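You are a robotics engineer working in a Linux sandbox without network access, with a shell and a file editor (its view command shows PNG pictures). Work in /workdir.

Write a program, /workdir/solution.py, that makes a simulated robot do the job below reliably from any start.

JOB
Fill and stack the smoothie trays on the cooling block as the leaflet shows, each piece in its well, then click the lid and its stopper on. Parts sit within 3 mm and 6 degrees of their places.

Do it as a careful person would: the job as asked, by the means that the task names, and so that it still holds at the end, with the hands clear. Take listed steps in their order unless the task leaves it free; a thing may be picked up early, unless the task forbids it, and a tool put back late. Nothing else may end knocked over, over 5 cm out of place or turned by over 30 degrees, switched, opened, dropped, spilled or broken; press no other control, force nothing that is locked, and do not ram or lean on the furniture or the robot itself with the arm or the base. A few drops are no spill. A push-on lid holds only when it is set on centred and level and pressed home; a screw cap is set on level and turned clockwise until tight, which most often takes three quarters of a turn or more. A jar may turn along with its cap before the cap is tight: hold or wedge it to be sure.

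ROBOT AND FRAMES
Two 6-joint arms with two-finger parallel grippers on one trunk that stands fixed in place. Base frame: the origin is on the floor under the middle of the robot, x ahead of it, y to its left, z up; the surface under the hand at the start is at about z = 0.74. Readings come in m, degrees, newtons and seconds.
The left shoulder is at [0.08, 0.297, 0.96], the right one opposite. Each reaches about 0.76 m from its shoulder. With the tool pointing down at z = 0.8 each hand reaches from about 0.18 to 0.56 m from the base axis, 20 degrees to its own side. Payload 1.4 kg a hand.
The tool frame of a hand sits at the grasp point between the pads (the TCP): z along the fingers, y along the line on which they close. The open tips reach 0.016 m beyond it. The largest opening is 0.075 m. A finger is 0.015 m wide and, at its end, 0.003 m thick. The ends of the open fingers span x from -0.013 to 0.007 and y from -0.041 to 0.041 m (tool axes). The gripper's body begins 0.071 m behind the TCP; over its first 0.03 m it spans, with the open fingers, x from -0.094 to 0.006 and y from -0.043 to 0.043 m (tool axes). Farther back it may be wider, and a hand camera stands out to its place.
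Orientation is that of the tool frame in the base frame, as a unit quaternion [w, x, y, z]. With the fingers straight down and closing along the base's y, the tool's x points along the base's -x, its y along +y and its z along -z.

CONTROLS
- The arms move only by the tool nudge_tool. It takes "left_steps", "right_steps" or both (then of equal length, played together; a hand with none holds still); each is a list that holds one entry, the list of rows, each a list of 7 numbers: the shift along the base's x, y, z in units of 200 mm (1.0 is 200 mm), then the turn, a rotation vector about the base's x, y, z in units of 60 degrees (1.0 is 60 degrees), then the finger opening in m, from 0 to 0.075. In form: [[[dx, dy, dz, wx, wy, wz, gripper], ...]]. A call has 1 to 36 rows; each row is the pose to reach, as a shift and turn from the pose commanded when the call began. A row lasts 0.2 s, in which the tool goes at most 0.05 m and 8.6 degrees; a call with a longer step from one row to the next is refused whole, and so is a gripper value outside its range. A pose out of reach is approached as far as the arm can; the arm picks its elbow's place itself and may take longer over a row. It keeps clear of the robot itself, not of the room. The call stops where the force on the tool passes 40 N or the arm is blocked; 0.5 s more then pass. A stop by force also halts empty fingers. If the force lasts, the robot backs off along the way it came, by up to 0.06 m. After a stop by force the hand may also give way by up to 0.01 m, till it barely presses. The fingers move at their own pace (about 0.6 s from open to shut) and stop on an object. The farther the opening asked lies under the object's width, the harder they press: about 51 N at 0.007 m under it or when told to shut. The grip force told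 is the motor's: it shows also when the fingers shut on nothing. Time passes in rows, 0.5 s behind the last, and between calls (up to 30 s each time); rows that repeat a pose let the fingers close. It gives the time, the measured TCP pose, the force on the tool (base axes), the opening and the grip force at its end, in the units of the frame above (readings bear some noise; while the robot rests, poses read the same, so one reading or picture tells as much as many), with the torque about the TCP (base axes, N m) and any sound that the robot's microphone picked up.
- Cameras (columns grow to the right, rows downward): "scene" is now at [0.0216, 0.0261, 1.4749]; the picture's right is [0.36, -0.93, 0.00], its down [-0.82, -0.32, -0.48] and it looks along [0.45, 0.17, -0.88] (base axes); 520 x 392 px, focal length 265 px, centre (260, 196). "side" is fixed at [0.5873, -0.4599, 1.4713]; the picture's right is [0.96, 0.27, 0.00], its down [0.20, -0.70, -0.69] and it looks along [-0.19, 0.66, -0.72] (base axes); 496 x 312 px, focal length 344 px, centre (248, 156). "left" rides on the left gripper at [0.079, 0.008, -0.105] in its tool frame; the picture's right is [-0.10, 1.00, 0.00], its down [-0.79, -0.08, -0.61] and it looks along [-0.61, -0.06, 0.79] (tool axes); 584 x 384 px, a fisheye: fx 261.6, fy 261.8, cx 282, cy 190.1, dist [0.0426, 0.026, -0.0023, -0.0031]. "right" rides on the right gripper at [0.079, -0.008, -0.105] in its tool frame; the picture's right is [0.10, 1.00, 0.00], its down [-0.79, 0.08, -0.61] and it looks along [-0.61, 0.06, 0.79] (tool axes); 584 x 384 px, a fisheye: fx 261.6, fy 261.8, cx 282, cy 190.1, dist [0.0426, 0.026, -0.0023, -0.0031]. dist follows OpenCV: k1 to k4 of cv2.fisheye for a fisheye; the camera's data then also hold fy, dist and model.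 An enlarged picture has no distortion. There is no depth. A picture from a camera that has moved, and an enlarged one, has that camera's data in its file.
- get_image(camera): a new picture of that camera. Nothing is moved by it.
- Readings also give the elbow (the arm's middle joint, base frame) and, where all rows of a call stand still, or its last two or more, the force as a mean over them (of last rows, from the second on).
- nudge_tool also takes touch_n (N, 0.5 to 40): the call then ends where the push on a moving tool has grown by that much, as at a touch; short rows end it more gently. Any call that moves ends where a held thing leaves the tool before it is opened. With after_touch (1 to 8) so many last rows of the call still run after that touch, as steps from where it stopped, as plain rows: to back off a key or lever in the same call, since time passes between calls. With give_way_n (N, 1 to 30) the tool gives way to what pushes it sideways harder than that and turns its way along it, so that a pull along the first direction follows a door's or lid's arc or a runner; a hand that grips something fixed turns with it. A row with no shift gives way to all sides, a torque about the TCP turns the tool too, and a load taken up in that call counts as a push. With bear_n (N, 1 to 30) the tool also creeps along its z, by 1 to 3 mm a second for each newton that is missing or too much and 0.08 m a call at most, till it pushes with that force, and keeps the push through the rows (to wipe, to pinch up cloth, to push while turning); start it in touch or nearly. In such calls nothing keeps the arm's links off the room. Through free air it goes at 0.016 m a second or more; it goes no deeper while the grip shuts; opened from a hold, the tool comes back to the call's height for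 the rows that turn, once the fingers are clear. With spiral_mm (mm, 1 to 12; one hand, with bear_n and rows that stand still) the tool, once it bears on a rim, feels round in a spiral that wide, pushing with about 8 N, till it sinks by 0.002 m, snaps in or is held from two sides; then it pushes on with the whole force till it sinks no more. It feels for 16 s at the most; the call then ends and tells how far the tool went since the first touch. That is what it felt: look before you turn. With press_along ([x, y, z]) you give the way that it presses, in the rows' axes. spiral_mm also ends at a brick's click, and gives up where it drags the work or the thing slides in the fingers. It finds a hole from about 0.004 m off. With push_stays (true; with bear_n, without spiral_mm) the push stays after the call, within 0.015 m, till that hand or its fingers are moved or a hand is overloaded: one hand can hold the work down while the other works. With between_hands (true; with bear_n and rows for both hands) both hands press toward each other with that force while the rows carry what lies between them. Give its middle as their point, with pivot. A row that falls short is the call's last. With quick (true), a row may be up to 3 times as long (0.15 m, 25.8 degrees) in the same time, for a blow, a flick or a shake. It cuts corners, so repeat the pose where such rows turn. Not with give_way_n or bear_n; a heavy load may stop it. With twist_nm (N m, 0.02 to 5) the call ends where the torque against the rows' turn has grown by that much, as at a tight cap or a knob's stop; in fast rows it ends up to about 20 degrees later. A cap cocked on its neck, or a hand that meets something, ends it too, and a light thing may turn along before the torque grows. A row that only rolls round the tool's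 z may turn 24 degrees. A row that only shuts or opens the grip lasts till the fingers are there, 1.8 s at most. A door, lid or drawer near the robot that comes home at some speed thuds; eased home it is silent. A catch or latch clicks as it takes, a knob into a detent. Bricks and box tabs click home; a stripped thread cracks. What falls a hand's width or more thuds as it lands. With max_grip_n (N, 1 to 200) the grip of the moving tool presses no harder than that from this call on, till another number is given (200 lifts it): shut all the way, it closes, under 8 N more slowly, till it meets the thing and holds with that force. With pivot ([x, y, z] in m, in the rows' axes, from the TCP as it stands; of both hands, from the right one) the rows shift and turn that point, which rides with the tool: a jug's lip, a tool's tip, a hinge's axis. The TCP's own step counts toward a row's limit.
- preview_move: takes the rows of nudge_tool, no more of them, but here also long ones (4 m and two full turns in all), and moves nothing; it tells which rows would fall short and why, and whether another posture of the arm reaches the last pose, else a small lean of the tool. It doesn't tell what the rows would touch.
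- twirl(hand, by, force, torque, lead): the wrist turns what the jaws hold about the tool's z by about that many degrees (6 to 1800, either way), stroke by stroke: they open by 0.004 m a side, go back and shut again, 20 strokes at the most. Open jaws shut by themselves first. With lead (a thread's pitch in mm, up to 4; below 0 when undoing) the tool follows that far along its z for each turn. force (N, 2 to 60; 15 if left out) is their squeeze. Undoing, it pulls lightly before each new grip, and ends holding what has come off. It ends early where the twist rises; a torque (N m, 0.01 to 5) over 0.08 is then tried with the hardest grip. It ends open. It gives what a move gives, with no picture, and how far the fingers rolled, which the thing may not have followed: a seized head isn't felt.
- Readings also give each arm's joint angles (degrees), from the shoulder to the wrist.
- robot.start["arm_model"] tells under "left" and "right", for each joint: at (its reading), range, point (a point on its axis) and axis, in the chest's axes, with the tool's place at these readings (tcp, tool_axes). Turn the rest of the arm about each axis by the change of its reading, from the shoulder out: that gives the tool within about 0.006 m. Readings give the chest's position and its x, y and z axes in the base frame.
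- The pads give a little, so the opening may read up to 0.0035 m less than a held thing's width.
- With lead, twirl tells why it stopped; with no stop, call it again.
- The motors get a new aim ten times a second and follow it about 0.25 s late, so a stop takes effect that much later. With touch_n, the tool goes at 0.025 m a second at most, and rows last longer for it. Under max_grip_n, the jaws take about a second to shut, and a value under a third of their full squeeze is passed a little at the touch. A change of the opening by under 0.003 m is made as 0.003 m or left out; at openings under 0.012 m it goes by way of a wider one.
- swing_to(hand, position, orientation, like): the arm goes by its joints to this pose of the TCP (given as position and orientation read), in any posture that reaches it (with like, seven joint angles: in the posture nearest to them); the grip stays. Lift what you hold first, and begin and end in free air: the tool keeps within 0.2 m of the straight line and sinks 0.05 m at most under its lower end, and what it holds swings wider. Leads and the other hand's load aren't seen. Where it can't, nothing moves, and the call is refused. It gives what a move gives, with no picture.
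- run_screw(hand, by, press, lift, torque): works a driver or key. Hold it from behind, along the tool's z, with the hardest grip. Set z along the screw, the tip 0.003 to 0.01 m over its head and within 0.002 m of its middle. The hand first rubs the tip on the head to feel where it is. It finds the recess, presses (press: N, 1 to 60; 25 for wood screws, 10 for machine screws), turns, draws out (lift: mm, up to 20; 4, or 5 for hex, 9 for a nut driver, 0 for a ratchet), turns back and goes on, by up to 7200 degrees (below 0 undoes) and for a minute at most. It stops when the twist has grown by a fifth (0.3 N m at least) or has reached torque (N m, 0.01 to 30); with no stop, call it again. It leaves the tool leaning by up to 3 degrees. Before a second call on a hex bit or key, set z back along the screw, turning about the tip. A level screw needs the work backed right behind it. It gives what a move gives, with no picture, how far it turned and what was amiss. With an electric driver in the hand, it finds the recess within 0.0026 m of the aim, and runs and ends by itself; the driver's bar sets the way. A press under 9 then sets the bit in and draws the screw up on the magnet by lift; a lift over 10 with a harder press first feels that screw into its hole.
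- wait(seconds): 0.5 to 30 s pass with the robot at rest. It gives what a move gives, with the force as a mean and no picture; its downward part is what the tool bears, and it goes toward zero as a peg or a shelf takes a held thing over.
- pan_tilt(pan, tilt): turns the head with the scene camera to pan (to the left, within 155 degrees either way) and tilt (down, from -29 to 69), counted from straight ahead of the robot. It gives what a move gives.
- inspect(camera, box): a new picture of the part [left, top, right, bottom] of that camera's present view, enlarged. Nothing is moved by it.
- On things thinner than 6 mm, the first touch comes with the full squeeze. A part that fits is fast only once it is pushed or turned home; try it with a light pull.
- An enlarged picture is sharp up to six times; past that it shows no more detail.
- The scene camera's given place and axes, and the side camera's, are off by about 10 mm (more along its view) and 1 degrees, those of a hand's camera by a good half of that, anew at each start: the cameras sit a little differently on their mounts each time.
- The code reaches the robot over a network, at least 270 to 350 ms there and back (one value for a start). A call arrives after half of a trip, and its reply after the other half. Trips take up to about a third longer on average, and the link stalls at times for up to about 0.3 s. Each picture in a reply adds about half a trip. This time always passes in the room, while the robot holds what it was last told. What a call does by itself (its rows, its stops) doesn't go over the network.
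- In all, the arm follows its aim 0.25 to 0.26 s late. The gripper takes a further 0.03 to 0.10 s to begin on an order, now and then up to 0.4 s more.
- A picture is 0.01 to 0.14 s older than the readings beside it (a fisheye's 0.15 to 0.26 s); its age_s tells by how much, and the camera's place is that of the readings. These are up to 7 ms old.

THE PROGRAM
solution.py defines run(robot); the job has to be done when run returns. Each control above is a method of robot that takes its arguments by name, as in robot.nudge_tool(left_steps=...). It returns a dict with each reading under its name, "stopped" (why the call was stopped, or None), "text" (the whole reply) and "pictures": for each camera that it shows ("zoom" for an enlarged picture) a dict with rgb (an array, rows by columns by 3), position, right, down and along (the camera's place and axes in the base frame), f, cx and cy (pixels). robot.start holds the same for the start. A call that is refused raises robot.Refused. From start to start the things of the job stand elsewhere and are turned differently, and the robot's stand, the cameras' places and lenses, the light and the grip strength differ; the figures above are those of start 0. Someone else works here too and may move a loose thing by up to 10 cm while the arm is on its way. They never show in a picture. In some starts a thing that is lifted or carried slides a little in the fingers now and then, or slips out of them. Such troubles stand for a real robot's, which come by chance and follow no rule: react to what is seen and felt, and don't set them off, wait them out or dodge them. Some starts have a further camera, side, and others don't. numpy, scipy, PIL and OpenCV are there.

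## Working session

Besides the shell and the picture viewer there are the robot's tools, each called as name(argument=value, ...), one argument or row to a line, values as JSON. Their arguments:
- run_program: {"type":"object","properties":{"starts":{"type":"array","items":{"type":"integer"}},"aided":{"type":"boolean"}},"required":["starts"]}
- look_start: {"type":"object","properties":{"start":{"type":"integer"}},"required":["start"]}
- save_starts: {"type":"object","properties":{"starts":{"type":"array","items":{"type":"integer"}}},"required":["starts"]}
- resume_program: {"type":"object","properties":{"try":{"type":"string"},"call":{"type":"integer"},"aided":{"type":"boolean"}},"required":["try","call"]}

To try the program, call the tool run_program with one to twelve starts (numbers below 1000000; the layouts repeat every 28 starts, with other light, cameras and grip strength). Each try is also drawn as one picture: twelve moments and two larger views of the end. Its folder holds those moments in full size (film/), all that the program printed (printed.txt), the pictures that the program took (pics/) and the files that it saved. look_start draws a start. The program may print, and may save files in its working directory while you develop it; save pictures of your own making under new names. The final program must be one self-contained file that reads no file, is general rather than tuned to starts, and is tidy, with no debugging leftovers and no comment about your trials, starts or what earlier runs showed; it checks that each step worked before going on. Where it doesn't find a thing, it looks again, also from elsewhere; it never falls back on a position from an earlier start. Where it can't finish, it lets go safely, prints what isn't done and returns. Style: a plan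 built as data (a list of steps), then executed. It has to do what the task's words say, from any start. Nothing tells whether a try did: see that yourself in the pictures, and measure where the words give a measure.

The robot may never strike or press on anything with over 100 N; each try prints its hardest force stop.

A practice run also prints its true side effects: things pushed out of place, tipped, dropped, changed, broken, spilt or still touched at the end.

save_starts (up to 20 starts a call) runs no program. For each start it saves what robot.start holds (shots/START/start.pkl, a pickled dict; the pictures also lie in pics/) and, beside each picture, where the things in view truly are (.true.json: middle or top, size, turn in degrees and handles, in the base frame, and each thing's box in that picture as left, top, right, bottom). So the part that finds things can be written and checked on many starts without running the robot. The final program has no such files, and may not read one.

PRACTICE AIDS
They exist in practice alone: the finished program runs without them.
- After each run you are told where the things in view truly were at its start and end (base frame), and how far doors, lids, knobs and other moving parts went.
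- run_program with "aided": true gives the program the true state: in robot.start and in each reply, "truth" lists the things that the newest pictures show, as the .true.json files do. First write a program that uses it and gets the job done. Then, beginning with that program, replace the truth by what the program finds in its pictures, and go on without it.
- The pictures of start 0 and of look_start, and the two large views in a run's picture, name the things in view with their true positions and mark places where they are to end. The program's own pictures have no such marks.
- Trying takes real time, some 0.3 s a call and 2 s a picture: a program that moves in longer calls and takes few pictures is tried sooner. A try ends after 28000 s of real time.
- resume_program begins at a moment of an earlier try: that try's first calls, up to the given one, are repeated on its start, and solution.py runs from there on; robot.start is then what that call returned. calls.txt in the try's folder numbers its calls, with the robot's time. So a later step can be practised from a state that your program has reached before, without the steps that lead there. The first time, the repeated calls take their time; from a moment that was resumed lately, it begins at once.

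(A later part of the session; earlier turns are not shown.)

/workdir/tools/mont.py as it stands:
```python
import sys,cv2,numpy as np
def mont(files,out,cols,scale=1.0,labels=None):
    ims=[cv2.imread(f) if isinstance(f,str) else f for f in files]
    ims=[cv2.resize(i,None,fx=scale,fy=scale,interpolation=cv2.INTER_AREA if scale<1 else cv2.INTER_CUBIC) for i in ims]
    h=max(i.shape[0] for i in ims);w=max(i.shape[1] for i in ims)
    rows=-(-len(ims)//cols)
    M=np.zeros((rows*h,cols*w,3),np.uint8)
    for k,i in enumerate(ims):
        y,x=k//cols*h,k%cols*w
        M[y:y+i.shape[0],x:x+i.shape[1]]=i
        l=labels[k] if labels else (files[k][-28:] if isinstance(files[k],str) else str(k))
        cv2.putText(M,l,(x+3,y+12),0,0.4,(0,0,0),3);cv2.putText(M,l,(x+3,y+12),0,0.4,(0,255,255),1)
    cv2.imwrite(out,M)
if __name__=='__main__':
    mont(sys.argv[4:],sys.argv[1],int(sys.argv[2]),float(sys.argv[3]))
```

View /workdir/v/a.png

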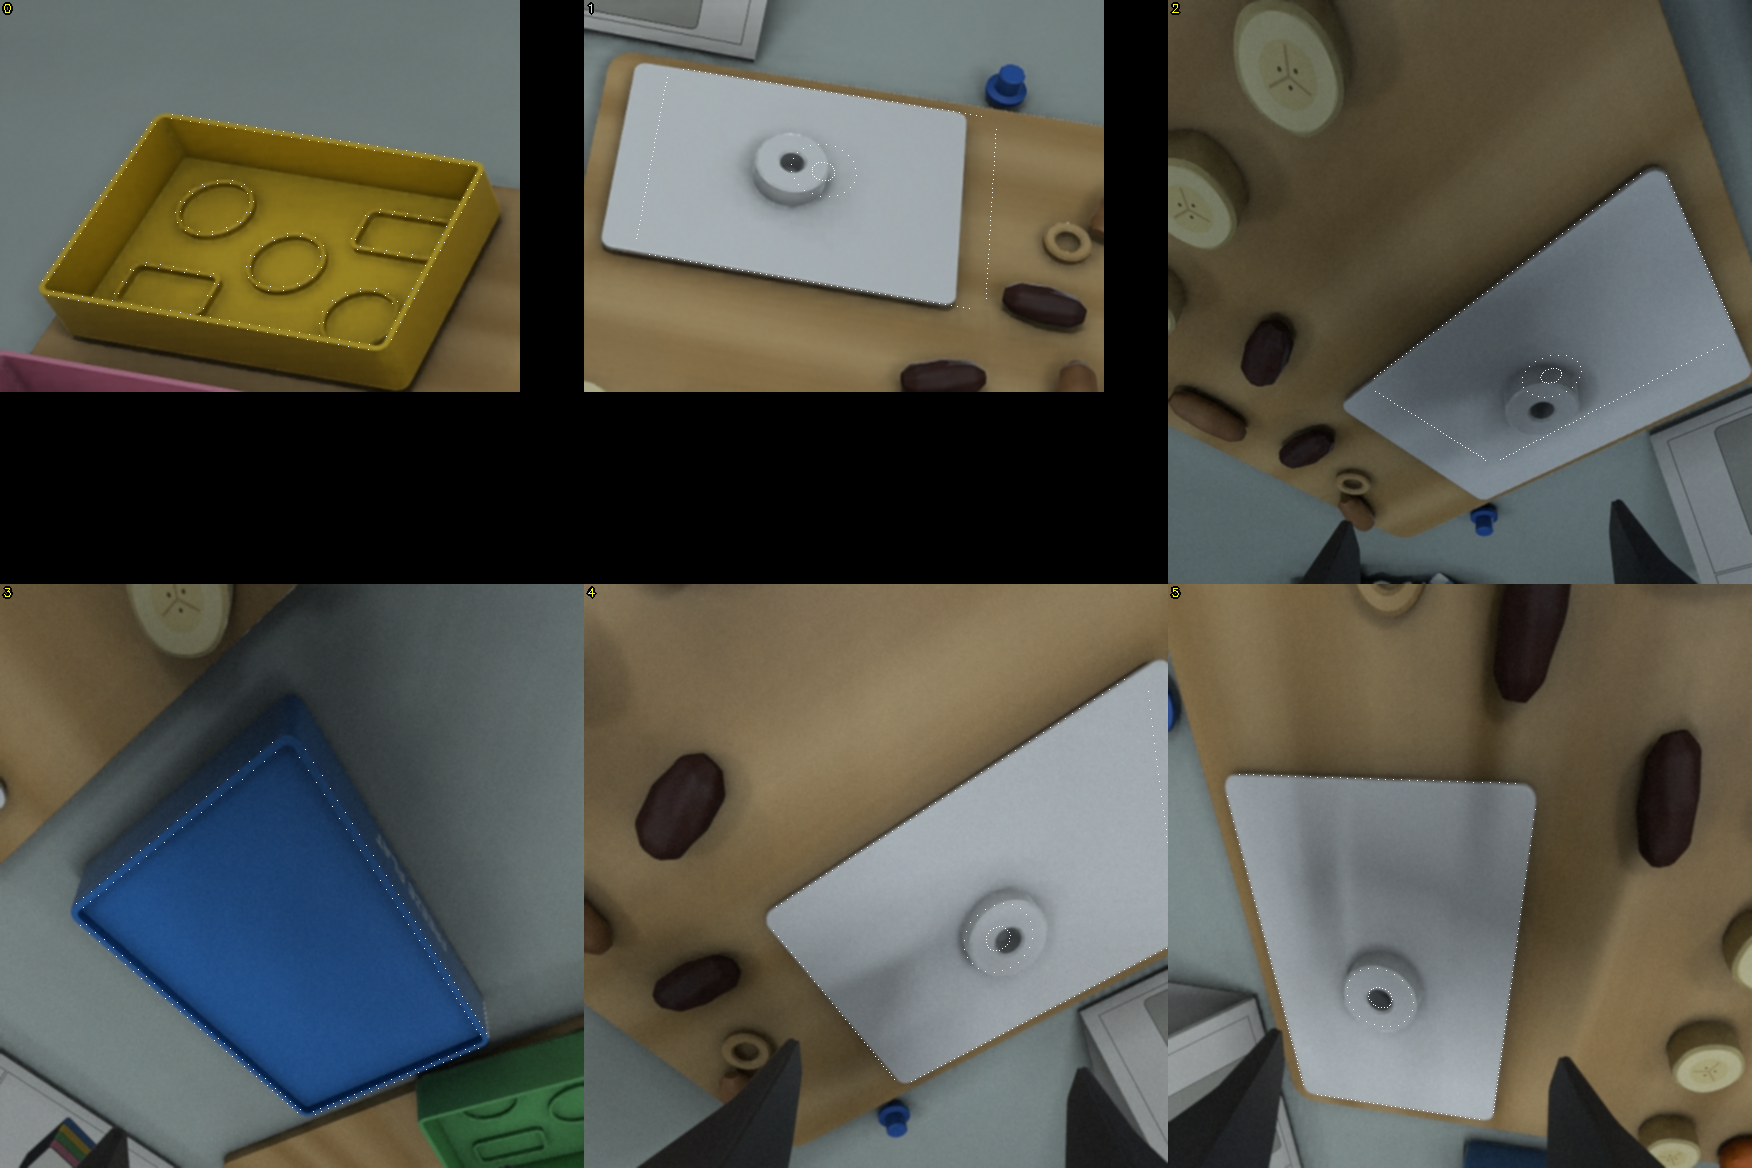

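```bash
cd /workdir && ls -la . src tools runs | head -100
```

```text
.:
total 52
drwxr-xr-x  9 agent agent 4096 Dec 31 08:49 .
drwxr-xr-x 22 root  root  4096 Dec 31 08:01 ..
drwxr-xr-x  2 agent agent 4096 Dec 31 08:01 pics
drwxr-xr-x 19 agent agent 4096 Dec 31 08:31 runs
drwxr-xr-x 38 agent agent 4096 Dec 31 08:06 shots
-rw-r--r--  1 agent agent 8276 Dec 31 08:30 solution.py
drwxr-xr-x  2 agent agent 4096 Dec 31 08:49 src
drwxr-xr-x  3 agent agent 4096 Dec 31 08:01 start0
drwxr-xr-x  2 agent agent 4096 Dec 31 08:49 tools
drwxr-xr-x  2 agent agent 4096 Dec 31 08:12 v

runs:
total 76
drwxr-xr-x 19 agent agent 4096 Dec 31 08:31 .
drwxr-xr-x  9 agent agent 4096 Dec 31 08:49 ..
drwxr-xr-x  3 agent agent 4096 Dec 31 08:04 002_start1
drwxr-xr-x  4 agent agent 4096 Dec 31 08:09 004_start0
drwxr-xr-x  4 agent agent 4096 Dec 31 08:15 005_start0
drwxr-xr-x  4 agent agent 4096 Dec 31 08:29 006_start1
drwxr-xr-x  4 agent agent 4096 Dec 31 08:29 006_start15
drwxr-xr-x  4 agent agent 4096 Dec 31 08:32 007_start1
drwxr-xr-x  4 agent agent 4096 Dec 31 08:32 007_start10
drwxr-xr-x  4 agent agent 4096 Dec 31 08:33 007_start11
drwxr-xr-x  4 agent agent 4096 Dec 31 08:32 007_start12
drwxr-xr-x  4 agent agent 4096 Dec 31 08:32 007_start15
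drwxr-xr-x  4 agent agent 4096 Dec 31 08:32 007_start2
drwxr-xr-x  4 agent agent 4096 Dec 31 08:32 007_start21
drwxr-xr-x  4 agent agent 4096 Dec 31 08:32 007_start23
drwxr-xr-x  4 agent agent 4096 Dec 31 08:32 007_start26
drwxr-xr-x  4 agent agent 4096 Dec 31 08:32 007_start27
drwxr-xr-x  4 agent agent 4096 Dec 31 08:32 007_start7
drwxr-xr-x  4 agent agent 4096 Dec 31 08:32 007_start8

src:
total 28
drwxr-xr-x 2 agent agent  4096 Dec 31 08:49 .
drwxr-xr-x 9 agent agent  4096 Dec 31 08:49 ..
-rw-r--r-- 1 agent agent  3044 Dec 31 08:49 a_base.py
-rw-r--r-- 1 agent agent  3049 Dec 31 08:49 b_parts.py
-rw-r--r-- 1 agent agent 10791 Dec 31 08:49 c_vision.py

tools:
total 72
drwxr-xr-x 2 agent agent 4096 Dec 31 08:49 .
drwxr-xr-x 9 agent agent 4096 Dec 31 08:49 ..
-rw-r--r-- 1 agent agent 1579 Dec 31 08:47 col.py
-rw-r--r-- 1 agent agent 2509 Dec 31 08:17 e1.py
-rw-r--r-- 1 agent agent 3182 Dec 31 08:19 e2.py
-rw-r--r-- 1 agent agent  957 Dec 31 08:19 e3.py
-rw-r--r-- 1 agent agent  218 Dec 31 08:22 e4.py
-rw-r--r-- 1 agent agent 1020 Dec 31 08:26 e5.py
-rw-r--r-- 1 agent agent  942 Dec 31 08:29 e6.py
-rw-r--r-- 1 agent agent  621 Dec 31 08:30 e7.py
-rw-r--r-- 1 agent agent  611 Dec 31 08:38 e8.py
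-rw-r--r-- 1 agent agent 6806 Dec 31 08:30 kin0.py
-rw-r--r-- 1 agent agent 1220 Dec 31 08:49 lib.py
-rw-r--r-- 1 agent agent  816 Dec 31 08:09 mont.py
-rw-r--r-- 1 agent agent  808 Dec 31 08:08 summ.py
-rw-r--r-- 1 agent agent 1299 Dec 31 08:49 t1.py
-rw-r--r-- 1 agent agent 1062 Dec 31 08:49 v0.py
```

```bash
cd /workdir && cat src/a_base.py src/b_parts.py src/c_vision.py
```

```text
"""Fill and stack the smoothie trays on the cooling block, then click the lid and its stopper on.

The head camera finds the parts by fitting their shapes to picture edges. Each arm is calibrated
against those parts with its hand camera, and every grasp and placement is aimed and checked by sight.
Poses are 4x4 matrices; lengths are in metres and angles in radians unless a name says otherwise.
"""
from collections import namedtuple
from dataclasses import dataclass, field
from itertools import product

import cv2
import numpy as np
from numpy.linalg import inv, norm
from scipy import ndimage
from scipy.optimize import least_squares
from scipy.spatial.transform import Rotation

DEG = np.pi / 180
X, Y, Z = np.eye(3)


class Setback(Exception):
    """A step did not work out; it may be tried again after a fresh look."""


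# ---------------------------------------------------------------- geometry

def rotation(vector):
    return Rotation.from_rotvec(vector).as_matrix()


def rotvec(matrix):
    return Rotation.from_matrix(matrix[..., :3, :3]).as_rotvec()


def frame(position=(0, 0, 0), axes=np.eye(3)):
    pose = np.eye(4)
    pose[:3, :3], pose[:3, 3] = axes, position
    return pose


def turn(axis, angle):
    return frame(axes=rotation(np.multiply(axis, angle)))


def moved(pose, shift=(0, 0, 0), spin=(0, 0, 0)):
    """The pose shifted, and turned about its own origin, in the outer frame's axes."""
    return frame(pose[:3, 3] + shift, rotation(spin) @ pose[:3, :3])


def difference(target, pose):
    """The shift and spin that take pose to target."""
    return target[:3, 3] - pose[:3, 3], rotvec(target[:3, :3] @ pose[:3, :3].T)


def transform(pose, points):
    return np.asarray(points) @ pose[:3, :3].T + pose[:3, 3]


def tilt_of(pose):
    return np.arccos(np.clip(np.abs(pose[..., 2, 2]), 0, 1))


def yaw_of(pose):
    return np.arctan2(pose[1, 0], pose[0, 0])


def level(position, yaw=0.0):
    return frame(position, rotation(Z * yaw))


def unit(vectors):
    return vectors / np.maximum(norm(vectors, axis=-1, keepdims=True), 1e-12)


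def circle(radius, z, centre=(0, 0), count=24):
    """Points and outward normals of a level circle."""
    angles = np.arange(count) * 2 * np.pi / count
    normals = np.c_[np.cos(angles), np.sin(angles), np.zeros(count)]
    return normals * radius + [*centre, z], normals


def rectangle(half, corner, z, centre=(0, 0), spacing=0.005):
    """Points and outward normals of the straight sides of a level rectangle with rounded corners."""
    points, normals = [], []
    for normal in (X, Y, -X, -Y):
        along = np.cross(Z, normal)
        length = np.abs(along[:2]) @ half - corner
        for step in np.linspace(-length, length, int(2 * length / spacing) + 1):
            points.append(normal * (np.abs(normal[:2]) @ half) + along * step + [*centre, z])
            normals.append(normal)
    return np.array(points), np.array(normals)


def lathe(profile, count=24):
    return np.vstack([circle(radius, z, count=count)[0] for radius, z in profile])


# ---------------------------------------------------------------- the parts

TABLE_Z = 0.74
BOARD_Z = TABLE_Z + 0.010
RIM_HALF = np.array([0.090, 0.0625])
WALL = 0.003
BLOCK_HEIGHT = 0.030
TRAY_HEIGHT = 0.036
WELL_RIDGE_Z = -0.0253
WELLS = {"middle": (0, 0), "round 1": (-0.052, 0.027), "round 2": (0.052, -0.027),
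         "long 1": (0.050, 0.029), "long 2": (-0.050, -0.029)}
LID_HEIGHT = 0.007
KNOB_RADIUS, KNOB_HEIGHT, HOLE_RADIUS = 0.017, 0.012, 0.006

# Each material lies along a streak in (log R/G, log G/B), counted from the table's colour: end, end, width.
COLOURS = {
    "grey": ((-0.01, 0.01), (0.08, -0.06), 0.05),
    "wood": ((0.16, 0.22), (0.29, 0.48), 0.035),
    "banana": ((0.08, 0.17), (0.14, 0.42), 0.04),
    "nut": ((0.27, 0.22), (0.42, 0.41), 0.04),
    "apricot": ((0.56, 0.48), (0.68, 1.08), 0.08),
    "date": ((0.22, 0.0), (0.46, 0.12), 0.055),
    "pink": ((0.30, -0.13), (0.75, -0.24), 0.08),
    "yellow": ((0.22, 0.72), (0.33, 1.85), 0.08),
    "green": ((-0.20, 0.20), (-0.67, 0.66), 0.09),
    "blue": ((-0.20, -0.33), (-0.80, -0.62), 0.12),
}


@dataclass(eq=False)
class Shape:
    """A part's look: convex solids seen by their outline, or level edges that are bright on their inner side."""
    colour: str
    radius: float
    solids: list = field(default_factory=list)
    edges: list = field(default_factory=list)


def inward(edge):
    return edge[0], -edge[1]


def rim_edges():
    return [rectangle(RIM_HALF, 0.008, 0), inward(rectangle(RIM_HALF - WALL, 0.006, 0))]


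def well_edges():
    edges = []
    for name, centre in WELLS.items():
        if name.startswith("long"):
            edges += [rectangle((0.0240, 0.0140), 0.006, WELL_RIDGE_Z, centre, 0.007),
                      inward(rectangle((0.0218, 0.0118), 0.004, WELL_RIDGE_Z, centre, 0.007))]
        else:
            edges += [circle(0.0194, WELL_RIDGE_Z, centre, 16), inward(circle(0.0172, WELL_RIDGE_Z, centre, 16))]
    return edges


def mirrored(profile):
    return profile + [(radius, -z) for radius, z in profile if z]


OBLONG = lathe(mirrored([(1, 0), (0.9, 0.010), (0.66, 0.017), (0.35, 0.020)]), 12)[:, [2, 0, 1]] * [1, 0.010, 0.008]
SHAPES = {
    "block": Shape("blue", 0.11, edges=rim_edges()),
    "yellow tray": Shape("yellow", 0.11, edges=rim_edges() + well_edges()),
    "green tray": Shape("green", 0.11, edges=rim_edges() + well_edges()),
    "pink tray": Shape("pink", 0.11, edges=rim_edges() + well_edges()),
    "lid": Shape("grey", 0.11, edges=[rectangle(RIM_HALF, 0.008, 0, spacing=0.003), circle(KNOB_RADIUS, KNOB_HEIGHT),
                                      inward(circle(HOLE_RADIUS, KNOB_HEIGHT - 0.001))]),
    "banana": Shape("banana", 0.018, [lathe(mirrored([(0.0152, 0.008), (0.0138, 0.010)]))]),
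    "apricot": Shape("apricot", 0.017, [lathe(mirrored([(0.0153, 0.003), (0.012, 0.008)]))]),
    "date": Shape("date", 0.021, [OBLONG]),
    "nut": Shape("nut", 0.021, [OBLONG]),
    "stopper": Shape("blue", 0.016, [lathe([(0.011, 0), (0.011, 0.003)]), lathe([(0.007, 0.003), (0.007, 0.016)])]),
}


# ---------------------------------------------------------------- seeing

Fit = namedtuple("Fit", "pose support spread")


def chroma(rgb):
    logs = np.log(rgb + 8)
    return logs[..., :2] - logs[..., 1:]


def colour_distance(tone, colour):
    start, end, width = COLOURS[colour]
    streak = np.subtract(end, start)
    offset = tone - start
    share = np.clip(offset @ streak / (streak @ streak), 0, 1)
    return norm(offset - share[..., None] * streak, axis=-1) / width


class View:
    """An enlarged (distortion-free) picture, its camera's pose and the table's colour in that camera."""

    def __init__(self, picture, pose, cast):
        self.rgb = cv2.GaussianBlur(picture["rgb"].astype(np.float32), (0, 0), 0.7)
        self.focal = picture["f"]
        self.centre = np.array([picture["cx"], picture["cy"]]) - 0.5
        self.pose = pose
        self.cast = cast
        self.hidden = np.zeros(self.rgb.shape[:2], bool)

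    def project(self, points):
        local = transform(inv(self.pose), points)
        return local[..., :2] / np.maximum(local[..., 2:], 0.005) * self.focal + self.centre

    def rays(self, pixels):
        flat = (np.asarray(pixels, float) - self.centre) / self.focal
        return np.concatenate([flat, np.ones_like(flat[..., :1])], -1) @ self.pose[:3, :3].T

    def on_plane(self, pixels, z):
        rays = self.rays(pixels)
        return self.pose[:3, 3] + rays * (z - self.pose[2, 3]) / rays[..., 2:]

    def scale(self, point):
        """Pixels per metre at a point."""
        return self.focal / max(transform(inv(self.pose), point)[2], 0.03)

    def shows(self, pixels):
        height, width = self.hidden.shape
        columns, rows = np.round(pixels).astype(int).T
        inside = (columns > 2) & (rows > 2) & (columns < width - 3) & (rows < height - 3)
        return inside & ~self.hidden[rows.clip(0, height - 1), columns.clip(0, width - 1)]

    def sample(self, pixels):
        return cv2.remap(self.rgb, pixels.astype(np.float32), None, cv2.INTER_LINEAR, borderMode=cv2.BORDER_REPLICATE)

    def likeness(self, rgb, colour):
        return 1 / (1 + (colour_distance(chroma(rgb) - self.cast, colour) / 1.3) ** 4)

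    def mask(self, colour, blur=0.8):
        return (self.likeness(cv2.GaussianBlur(self.rgb, (0, 0), blur), colour) > 0.5) & ~self.hidden

    def cover(self, solids, pose=np.eye(4)):
        """The pixels that convex solids at this pose take up."""
        covered = np.zeros(self.hidden.shape, np.uint8)
        for solid in solids:
            pixels = np.round(self.project(transform(pose, solid)).clip(-3e4, 3e4)).astype(np.int32)
            cv2.fillConvexPoly(covered, cv2.convexHull(pixels), 1)
        return covered > 0


def outline_samples(view, solids, pose, spacing):
    """Points along the joint outline of convex solids, with their outward normals in the picture."""
    hulls = []
    for solid in solids:
        corners = transform(pose, solid)
        pixels = view.project(corners)
        order = cv2.convexHull(pixels.astype(np.float32), returnPoints=False)[:, 0]
        sides = np.roll(pixels[order], -1, 0) - pixels[order]
        hulls.append((corners[order], pixels[order], unit(sides[:, ::-1] * [1, -1]), norm(sides, axis=1)))
    points, normals = [], []
    for hull in hulls:
        corners, _, outward, lengths = hull
        ends = np.cumsum(lengths)
        marks = np.arange(0, ends[-1], max(spacing * view.scale(pose[:3, 3]), 1.5))
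        side = np.searchsorted(ends, marks, "right")
        share = ((ends[side] - marks) / lengths[side])[:, None]
        spots = corners[side] * share + np.roll(corners, -1, 0)[side] * (1 - share)
        free = np.ones(len(spots), bool)
        for other in hulls:
            if other is not hull:
                free &= ((view.project(spots)[:, None] - other[1]) * other[2]).sum(-1).max(1) > 1
        points.append(spots[free])
        normals.append(outward[side][free])
    return np.vstack(points), np.vstack(normals)


def edge_samples(view, edges, pose):
    """Points along level edges that no wall hides, with their outward normals in the picture."""
    local, outward = (np.vstack(part) for part in zip(*edges))
    eye = inv(pose)[:3] @ view.pose[:, 3]
    at_rim = local + (eye - local) * (local[:, 2:] / (local[:, 2:] - eye[2]))
    seen = (local[:, 2] >= 0) | (np.abs(at_rim[:, :2]) < RIM_HALF - 2 * WALL).all(1)
    local, outward = local[seen], outward[seen]
    pixels = view.project(transform(pose, local))
    along = unit(view.project(transform(pose, local + 1e-4 * np.cross(outward, Z))) - pixels)
    return transform(pose, local), along[:, ::-1] * [1, -1]


def edge_candidates(view, shape, pixels, normals, reach, flank):
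    """Offsets along the normals, and how well the picture at each looks like the shape's edge."""
    offsets = np.linspace(-reach, reach, int(np.clip(8 * reach, 17, 49)))
    spots = pixels[:, None] + normals[:, None] * offsets[:, None]
    along = normals[:, None, ::-1] * [1, -1]

    def colour_at(step):
        return sum(view.sample(spots + step * normals[:, None] + side * flank * along) for side in (-0.8, 0, 0.8)) / 3

    before, behind = colour_at(-0.8), colour_at(0.8)
    slope = norm(before - behind, axis=-1)
    peaks = (slope >= np.roll(slope, 1, 1)) & (slope > np.roll(slope, -1, 1))
    peaks[:, [0, -1]] = False
    inner, outer = colour_at(-flank)[peaks], colour_at(flank)[peaks]
    contrast = 1 - 0.92 * view.likeness(outer, shape.colour)
    if shape.edges:
        contrast = np.maximum(contrast, (before - behind).sum(-1)[peaks] > 0)
    weights = np.zeros(slope.shape)
    weights[peaks] = (np.tanh((slope[peaks] / (0.05 * inner.mean(-1) + 2)) ** 2)
                      * view.likeness(inner, shape.colour) * contrast)
    return offsets, weights


def edge_terms(view, shape, pose, reach):
    """What one view offers to a fit: how each edge sample moves with the pose, and its candidates."""
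    if shape.edges:
        points, normals = edge_samples(view, shape.edges, pose)
    else:
        points, normals = outline_samples(view, shape.solids, pose, 0.0012)
    pixels = view.project(points)
    shown = view.shows(pixels)
    if shown.sum() < 8:
        return None
    points, normals, pixels = points[shown], normals[shown], pixels[shown]
    scale = view.scale(pose[:3, 3])
    by_shift = np.stack([((view.project(points + 1e-5 * axis) - pixels) * normals).sum(1) for axis in (X, Y, Z)], 1) * 1e5
    jacobian = np.hstack([by_shift, np.cross(points - pose[:3, 3], by_shift)])
    noise = max(0.5, scale * (0.00015 if shape.edges else 0.00025))
    reach = max(reach * scale, 4 * noise)
    offsets, weights = edge_candidates(view, shape, pixels, normals, reach, np.clip(0.0008 * scale, 1.5, 3.5))
    return jacobian, normals, offsets, weights, noise


def fit(views, shape, start, freedom, reach, slack=0.0015):
    """Fit a shape's pose to the edges in some views.

    freedom: how far the pose may lie from start (three shifts, three spins); reach: how far edges are sought;
    slack: how far the views after the first may be displaced. support is the share of edges that were found.
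    """
    pose, count = start, 4 + 2 * len(views)
    stiffness = 1 / np.r_[freedom, [slack] * (count - 6)] ** 2
    step, support, system = np.zeros(count), [0.0], np.diag(stiffness)
    reaches = [reach * 0.45 ** k for k in range(6) if k < 2 or reach * 0.45 ** k > 0.0007] + [0]
    for reach in reaches:
        terms = []
        for index, view in enumerate(views):
            scale, centre = view.scale(pose[:3, 3]), view.centre
            shift = np.zeros((2, count))
            if index:
                shift[:, 4 + 2 * index:6 + 2 * index] = scale * np.eye(2)
            view.centre = centre + shift @ step
            term = edge_terms(view, shape, pose, reach)
            view.centre = centre
            if term:
                terms.append((np.pad(term[0], ((0, 0), (0, count - 6))) + term[1] @ shift, *term[2:]))
        if not terms:
            return Fit(pose, 0.0, np.array(freedom))
        gone = np.r_[np.concatenate(difference(pose, start)), step[6:]]
        change = np.zeros(count)
        for width in np.geomspace(0.6, 0.15, 7):
            system, pull, support = np.diag(stiffness), -stiffness * gone, []
            for jacobian, offsets, weights, noise in terms:
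                sigma = max(width * offsets[-1], noise)
                near = weights * np.exp(-0.5 * ((offsets - (jacobian @ change)[:, None]) / sigma) ** 2)
                total = near.sum(1) + 1e-9
                trust = total / (total + 0.3) / (2 * sigma) ** 2
                system = system + jacobian.T @ (jacobian * trust[:, None])
                pull = pull + jacobian.T @ (trust * (near @ offsets) / total)
                support.append(near.max(1).mean())
            change = np.linalg.solve(system, pull)
        pose, step = moved(pose, change[:3], change[3:6]), step + change
    return Fit(pose, float(np.mean(support)), np.sqrt(np.diag(inv(system)))[:6])


def freedom(shift, tilt, yaw, height=None):
    return np.array([shift, shift, shift if height is None else height, tilt * DEG, tilt * DEG, yaw * DEG])


def blobs(mask, opening=3):
    """The pixels of each patch of a mask, largest first."""
    disc = cv2.getStructuringElement(cv2.MORPH_ELLIPSE, (opening, opening))
    labels, _ = ndimage.label(cv2.morphologyEx(mask.astype(np.uint8), cv2.MORPH_OPEN, disc))
    found = [np.argwhere(labels[box] == index + 1)[:, ::-1] + [box[1].start, box[0].start]
             for index, box in enumerate(ndimage.find_objects(labels))]
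    return sorted(found, key=len, reverse=True)


def box_solid(depth):
    return np.array(list(product((-RIM_HALF[0], RIM_HALF[0]), (-RIM_HALF[1], RIM_HALF[1]), (-depth, 0))))


def match_box(view, pixels, top_z, depth):
    """The level pose of a tray-sized box that best covers these pixels, and their overlap."""
    patch = np.zeros(view.hidden.shape, bool)
    patch[pixels[:, 1], pixels[:, 0]] = True
    patch = ndimage.binary_fill_holes(patch)

    def overlap(guess):
        covered = view.cover([box_solid(depth)], level((*guess[:2], top_z), guess[2]))
        return (covered & patch).sum() / (covered | patch).sum()

    middle = view.on_plane(pixels.mean(0), top_z - depth / 2)
    best = max((np.r_[middle[:2], yaw] for yaw in np.arange(0, 180, 10) * DEG), key=overlap)
    for step in (0.008, 0.008, 0.004, 0.004, 0.002, 0.002):
        for axis in (X, Y, 10 * Z):
            best = max((best, best + step * axis, best - step * axis), key=overlap)
    return level((*best[:2], top_z), best[2]), overlap(best)


def camera_pose(picture):
    axes = np.c_[picture["right"], picture["down"], picture["along"]]
    return frame(picture["position"], rotation(rotvec(axes)))
```

```bash
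cd /workdir && cat tools/kin0.py tools/lib.py tools/t1.py
```

```text
import numpy as np, time, pickle
from scipy.spatial.transform import Rotation as Rot
def rv(v): return Rot.from_rotvec(v).as_matrix()
def lg(R): return Rot.from_matrix(R).as_rotvec()
def quat(q): return Rot.from_quat([q[1],q[2],q[3],q[0]]).as_matrix()
DOWN=np.diag([-1.,1,-1])
def ori(yaw,tilt=0,side=0):
    return rv([0,0,np.radians(yaw)])@rv([0,-np.radians(tilt),0])@rv([np.radians(side),0,0])@DOWN
IDX=[0,1,3,4,5,6]
def fk(m,q):
    R=np.eye(3);t=np.zeros(3)
    for k,i in enumerate(IDX):
        a=np.array(m['axis'][i]);a/=np.linalg.norm(a);p=np.array(m['point'][i])
        Q=rv(a*np.radians(q[k]-m['at'][i]))
        t=t+R@(p-Q@p);R=R@Q
    return R@np.array(m['tcp'])+t+[0,0,0.96],R@np.array(m['tool_axes']).T
class Rig:
    def __init__(s,robot):
        s.r=robot;s.last=robot.start;s.log=[('start',{},robot.start,None)]
        s.cmd={h:[np.array(s.last[h+'_position']),quat(s.last[h+'_orientation']),0.075] for h in('left','right')}
    def call(s,n,**k):
        t=time.time();r=getattr(s.r,n)(**k)
        r['real']=time.time()-t
        s.log.append((n,k,r,{h:list(c) for h,c in s.cmd.items()}))
        if 'left_position' in r:s.last=r
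        return r
    def go(s,h,p,R=None,g=None,hold=2,step=0.035,**k):
        p0,R0,g0=s.cmd[h];R=R0 if R is None else R;g=g0 if g is None else g
        d=np.array(p)-p0;w=lg(R@R0.T)
        n=int(max(1,np.ceil(np.linalg.norm(d)/step),np.ceil(np.degrees(np.linalg.norm(w))/7)))
        rows=[list(map(float,np.r_[d*min(1,(i+1)/n)/0.2,np.degrees(w)*min(1,(i+1)/n)/60,g])) for i in range(n+hold)]
        s.cmd[h]=[np.array(p,float),R,g]
        r=s.call('nudge_tool',**{h+'_steps':[rows]},**k)
        return r
    def show(s,h,tag=''):
        r=s.last
        print(tag,r['time_s'],'err',np.round((np.array(r[h+'_position'])-s.cmd[h][0])*1000,1),np.round(np.degrees(lg(quat(r[h+'_orientation'])@s.cmd[h][1].T)),1),'F',r[h+'_contact_force'],r[h+'_joint angles'],r['stopped'],round(r['real'],2))
    def save(s):
        pickle.dump(s.log,open('log.pkl','wb'))
L0,L1,L2,L3,L4,OFF,BEND=0.02,0.264,0.25224,0.074,0.1663,0.044,np.radians(13.76)
BASE={'left':np.array([.06,.3,.96]),'right':np.array([.06,-.3,.96])}
def ik(h,p,R):
    W=np.array(p)-OFF*R[:,0]-L4*R[:,2]-BASE[h]
    az=np.arctan2(W[1],W[0]);A=rv([0,0,-az])@R
    side=np.arcsin(A[1,2]);pit=np.arctan2(A[0,2],A[2,2])%(2*np.pi)
    roll=np.arctan2(A[1,0],A[1,1])
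    r=np.hypot(W[0],W[1])-L0-L3*np.sin(pit);z=W[2]-L3*np.cos(pit)
    c=(r*r+z*z-L1*L1-L2*L2)/(2*L1*L2)
    if abs(c)>1:return None
    e=np.arccos(c);sh=np.arctan2(r,z)-np.arctan2(L2*np.sin(e),L1+L2*c)
    return np.array([az,sh,e+BEND,pit-sh-e-BEND,side,roll])
def fk2(h,q):
    az,sh,el,wr,side,roll=q;pit=sh+el+wr;f=sh+el-BEND
    W=np.array([L0+L1*np.sin(sh)+L2*np.sin(f)+L3*np.sin(pit),0,L1*np.cos(sh)+L2*np.cos(f)+L3*np.cos(pit)])
    Z=rv([0,0,az]);R=Z@rv([0,pit,0])@rv([-side,0,0])@rv([0,0,roll])
    return BASE[h]+Z@W+OFF*R[:,0]+L4*R[:,2],R
def okq(q): return q is not None and abs(q[3])<np.radians(84) and abs(q[5])<np.radians(112) and q[2]>np.radians(40) and q[2]<np.radians(160)
def path(g,h,poses,grip=None,**k):
    p0,R0,g0=g.cmd[h];grip=g0 if grip is None else grip
    rows=[list(map(float,np.r_[(p-p0)/0.2,np.degrees(lg(R@R0.T))/60,grip])) for p,R in poses]
    g.cmd[h]=[*poses[-1],grip]
    return g.call('nudge_tool',**{h+'_steps':[rows]},**k)
def qm(g,h): return ik(h,g.last[h+'_position'],quat(g.last[h+'_orientation']))
import cv2
def T(R=np.eye(3),p=(0,0,0)):
    M=np.eye(4);M[:3,:3]=R;M[:3,3]=p;return M
def ap(M,P): return P@M[:3,:3].T+M[:3,3]
def camT(p): return T(np.c_[p['right'],p['down'],p['along']],p['position'])
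def proj(p,X):
    if p.get('model')=='fisheye':
        r=np.hypot(X[:,0],X[:,1])+1e-12;t=np.arctan2(r,X[:,2]);k=p['dist']
        d=t*(1+k[0]*t**2+k[1]*t**4+k[2]*t**6+k[3]*t**8)/r
        return np.c_[p['f']*d*X[:,0]+p['cx']-.5,p['fy']*d*X[:,1]+p['cy']-.5]
    return X[:,:2]/X[:,2:]*p['f']+[p['cx']-.5,p['cy']-.5]
def jgo(g,goals,hold=2):
    q0={h:ik(h,*g.cmd[h][:2]) for h in goals}
    for n in range(1,60):
        P={h:[fk2(h,q0[h]+(goals[h]-q0[h])*i/n) for i in range(n+1)] for h in goals}
        if all(np.linalg.norm(a[0]-b[0])<.043 and np.linalg.norm(lg(a[1]@b[1].T))<np.radians(7.5) for L in P.values() for a,b in zip(L,L[1:])):break
    P={h:L[1:]+L[-1:]*hold for h,L in P.items()}
    for s in range(0,n+hold,36):
        k={}
        for h,L in P.items():
            p0,R0,gr=g.cmd[h];k[h+'_steps']=[[list(map(float,np.r_[(p-p0)/0.2,np.degrees(lg(R@R0.T))/60,gr])) for p,R in L[s:s+36]]];g.cmd[h]=[*L[s:s+36][-1],gr]
        g.call('nudge_tool',**k)
def zoom(g,cam,P,r,rz=None):
    s=g.log[0][2];p=s['pictures'][cam]
    if cam=='scene':C=g.sceneT
    else:
        C=T(quat(g.last[cam+'_orientation']),g.last[cam+'_position'])@np.linalg.inv(T(quat(s[cam+'_orientation']),s[cam+'_position']))@camT(p)
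    t=np.arange(12)*np.pi/6;r=np.ones(2)*r
    uv=proj(p,ap(np.linalg.inv(C),np.array(P)+np.c_[r[0]*np.cos(t),r[1]*np.sin(t),0*t]));H,W=p['rgb'].shape[:2]
    box=[int(v) for v in np.r_[np.clip(uv.min(0),0,[W-20,H-20]),np.clip(uv.max(0),20,[W,H])]]
    r=g.call('inspect',camera=cam,box=box);r['aim']=np.array(P);return r
def view(g,h,P,d,roll=0,tilt=0):
    P=np.array(P);v=P-BASE[h];az=np.degrees(np.arctan2(v[1],v[0]))
    for t in range(tilt,50,3):
        R=ori(az,t)@rv([0,0,np.radians(roll)]);q=ik(h,P-d*R[:,2],R)
        if okq(q): jgo(g,{h:q});return True
    return False
PARK={'left':np.radians([110,5,100,75,0,0]),'right':np.radians([-100,5,100,75,0,0])}
def survey(g):
    jgo(g,PARK);g.call('pan_tilt',pan=12,tilt=58)
    r=g.call('get_image',camera='scene');g.sceneT=camT(r['pictures']['scene'])
    tr=r['truth'];g.tr=tr
    c=np.median([t['centre'] for t in tr if t['size'][0]<.1],0)
    zoom(g,'scene',c+[.06,.3,0],(.32,.62))
    z=zoom(g,'scene',c+[.18,0,0],(.16,.24))['pictures']['zoom']
    zoom(g,'scene',c+[-.03,0.02,0],(.16,.24))
    def back(u,v,zz):
        C=camT(z);d=C[:3,:3]@[(u-z['cx'])/z['f'],(v-z['cy'])/z['f'],1];return C[:3,3]+d*(zz-C[2,3])/d[2]
    hsv=cv2.cvtColor(z['rgb'],cv2.COLOR_RGB2HSV);m=((hsv[...,0]>104)&(hsv[...,0]<122)&(hsv[...,1]>130)).astype(np.uint8)
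    n,l,st,ce=cv2.connectedComponentsWithStats(cv2.morphologyEx(m,cv2.MORPH_OPEN,np.ones((5,5))))
    cand=[back(*ce[i],.765) for i in range(1,n) if 60<st[i,4]<1200]
    g.stopper=min(cand,key=lambda p:np.linalg.norm(p-c-[.2,-.1,0])) if cand else c+[.18,-.1,0]
    wood=((hsv[...,0]>8)&(hsv[...,0]<26)&(hsv[...,1]>85)).astype(np.uint8)
    n,l,st,ce=cv2.connectedComponentsWithStats(wood);ys,xs=np.nonzero(l==1+st[1:,4].argmax())
    hull=cv2.fillConvexPoly(np.zeros_like(wood),cv2.convexHull(np.c_[xs,ys]),1)
    d=cv2.blur(((hull>0)&(hsv[...,1]<70)).astype(np.float32),(121,121));v,u=np.unravel_index(d.argmax(),d.shape)
    g.lid=back(u,v,.757);return c
import glob,pickle,sys,time,json
for _f in sorted(glob.glob('/workdir/src/[a-z]_*.py')): exec(compile(open(_f).read(),_f,'exec'))
from mont import mont
np.set_printoptions(precision=2,suppress=True,linewidth=190)
CAST=np.array([-.055,.04])
def draw(view,shape,pose,im=None,col=(255,255,255)):
    if im is None: im=view.rgb[...,::-1].clip(0,255).astype(np.uint8).copy()
    P,N=edge_samples(view,shape.edges,pose) if shape.edges else outline_samples(view,shape.solids,pose,.0012)
    for u in view.project(P):cv2.circle(im,tuple(np.round(u).astype(int)),0,col,-1)
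    return im
def crop(im,uv,r,size=240):
    M=np.array([[1,0,r-uv[0]],[0,1,r-uv[1]]],float)*size/(2*r);return cv2.warpAffine(im,M,(size,size))
def toolT(r,h):
    q=r[h+'_orientation'];return frame(r[h+'_position'],Rotation.from_quat([*q[1:],q[0]]).as_matrix())
def survey_logs():
    for f in sorted(glob.glob('/workdir/runs/007_*/log.pkl')):
        log=pickle.load(open(f,'rb'));Zs=[]
        for n,kw,r,c in log:
            if 'left_position' in r:last=r
            if n=='get_image':tr=r['truth']
            if n=='inspect':Zs.append((kw['camera'],r['pictures']['zoom'],r.get('aim'),last))
        yield f.split('start')[-1][:-8],log[0][2],tr,Zs
from lib import *
NM={'cooling':'block','yellow':'yellow tray','green':'green tray','pink':'pink tray'}
out={};ims=[]
for s,start,tr,Zs in survey_logs():
    TT={NM[t['name'].split()[0]]:level((*t['centre'][:2],t['foot_top_z'][1]),t['yaw']*DEG) for t in tr if t['size'][0]>.1}
    aims={k:Zs[3+i][2] for i,k in enumerate(list(NM.values())+['lid'])}
    obs=[];t0=time.time();line=''
    for cam,p,aim,last in Zs:
        k=[k for k,a in aims.items() if aim is not None and np.allclose(a,aim)]
        if not k:continue
        k=k[0];v=View(p,camera_pose(p),CAST);sh=SHAPES[k]
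        if k=='lid':
            g=level(aim,90*DEG) if cam=='scene' else lidpose
            f=max((fit([v],sh,moved(g,(a,b,0)),freedom(.03,6,10),.015) for a in(-.015,0,.015) for b in(-.015,0,.015)),key=lambda f:f.support)
            if cam=='scene':lidpose=f.pose
        else:
            g,o=match_box(v,blobs(v.mask(sh.colour))[0],aim[2],.03)
            f=fit([v],sh,g,freedom(.03,6,10),.012)
        obs.append((cam,k,inv(v.pose)@f.pose,v.pose,last,f.support,p));line+=' %s%s %.2f'%(cam[0],k[0],f.support)
        if s=='2':ims.append(draw(v,sh,f.pose))
    print(s,line,round(time.time()-t0,1));out[s]=(start,TT,obs)
pickle.dump(out,open('/tmp/obs.pkl','wb'))
mont([ims[i] for i in(1,4,10,11,12,13)],'v/a.png',3)
```

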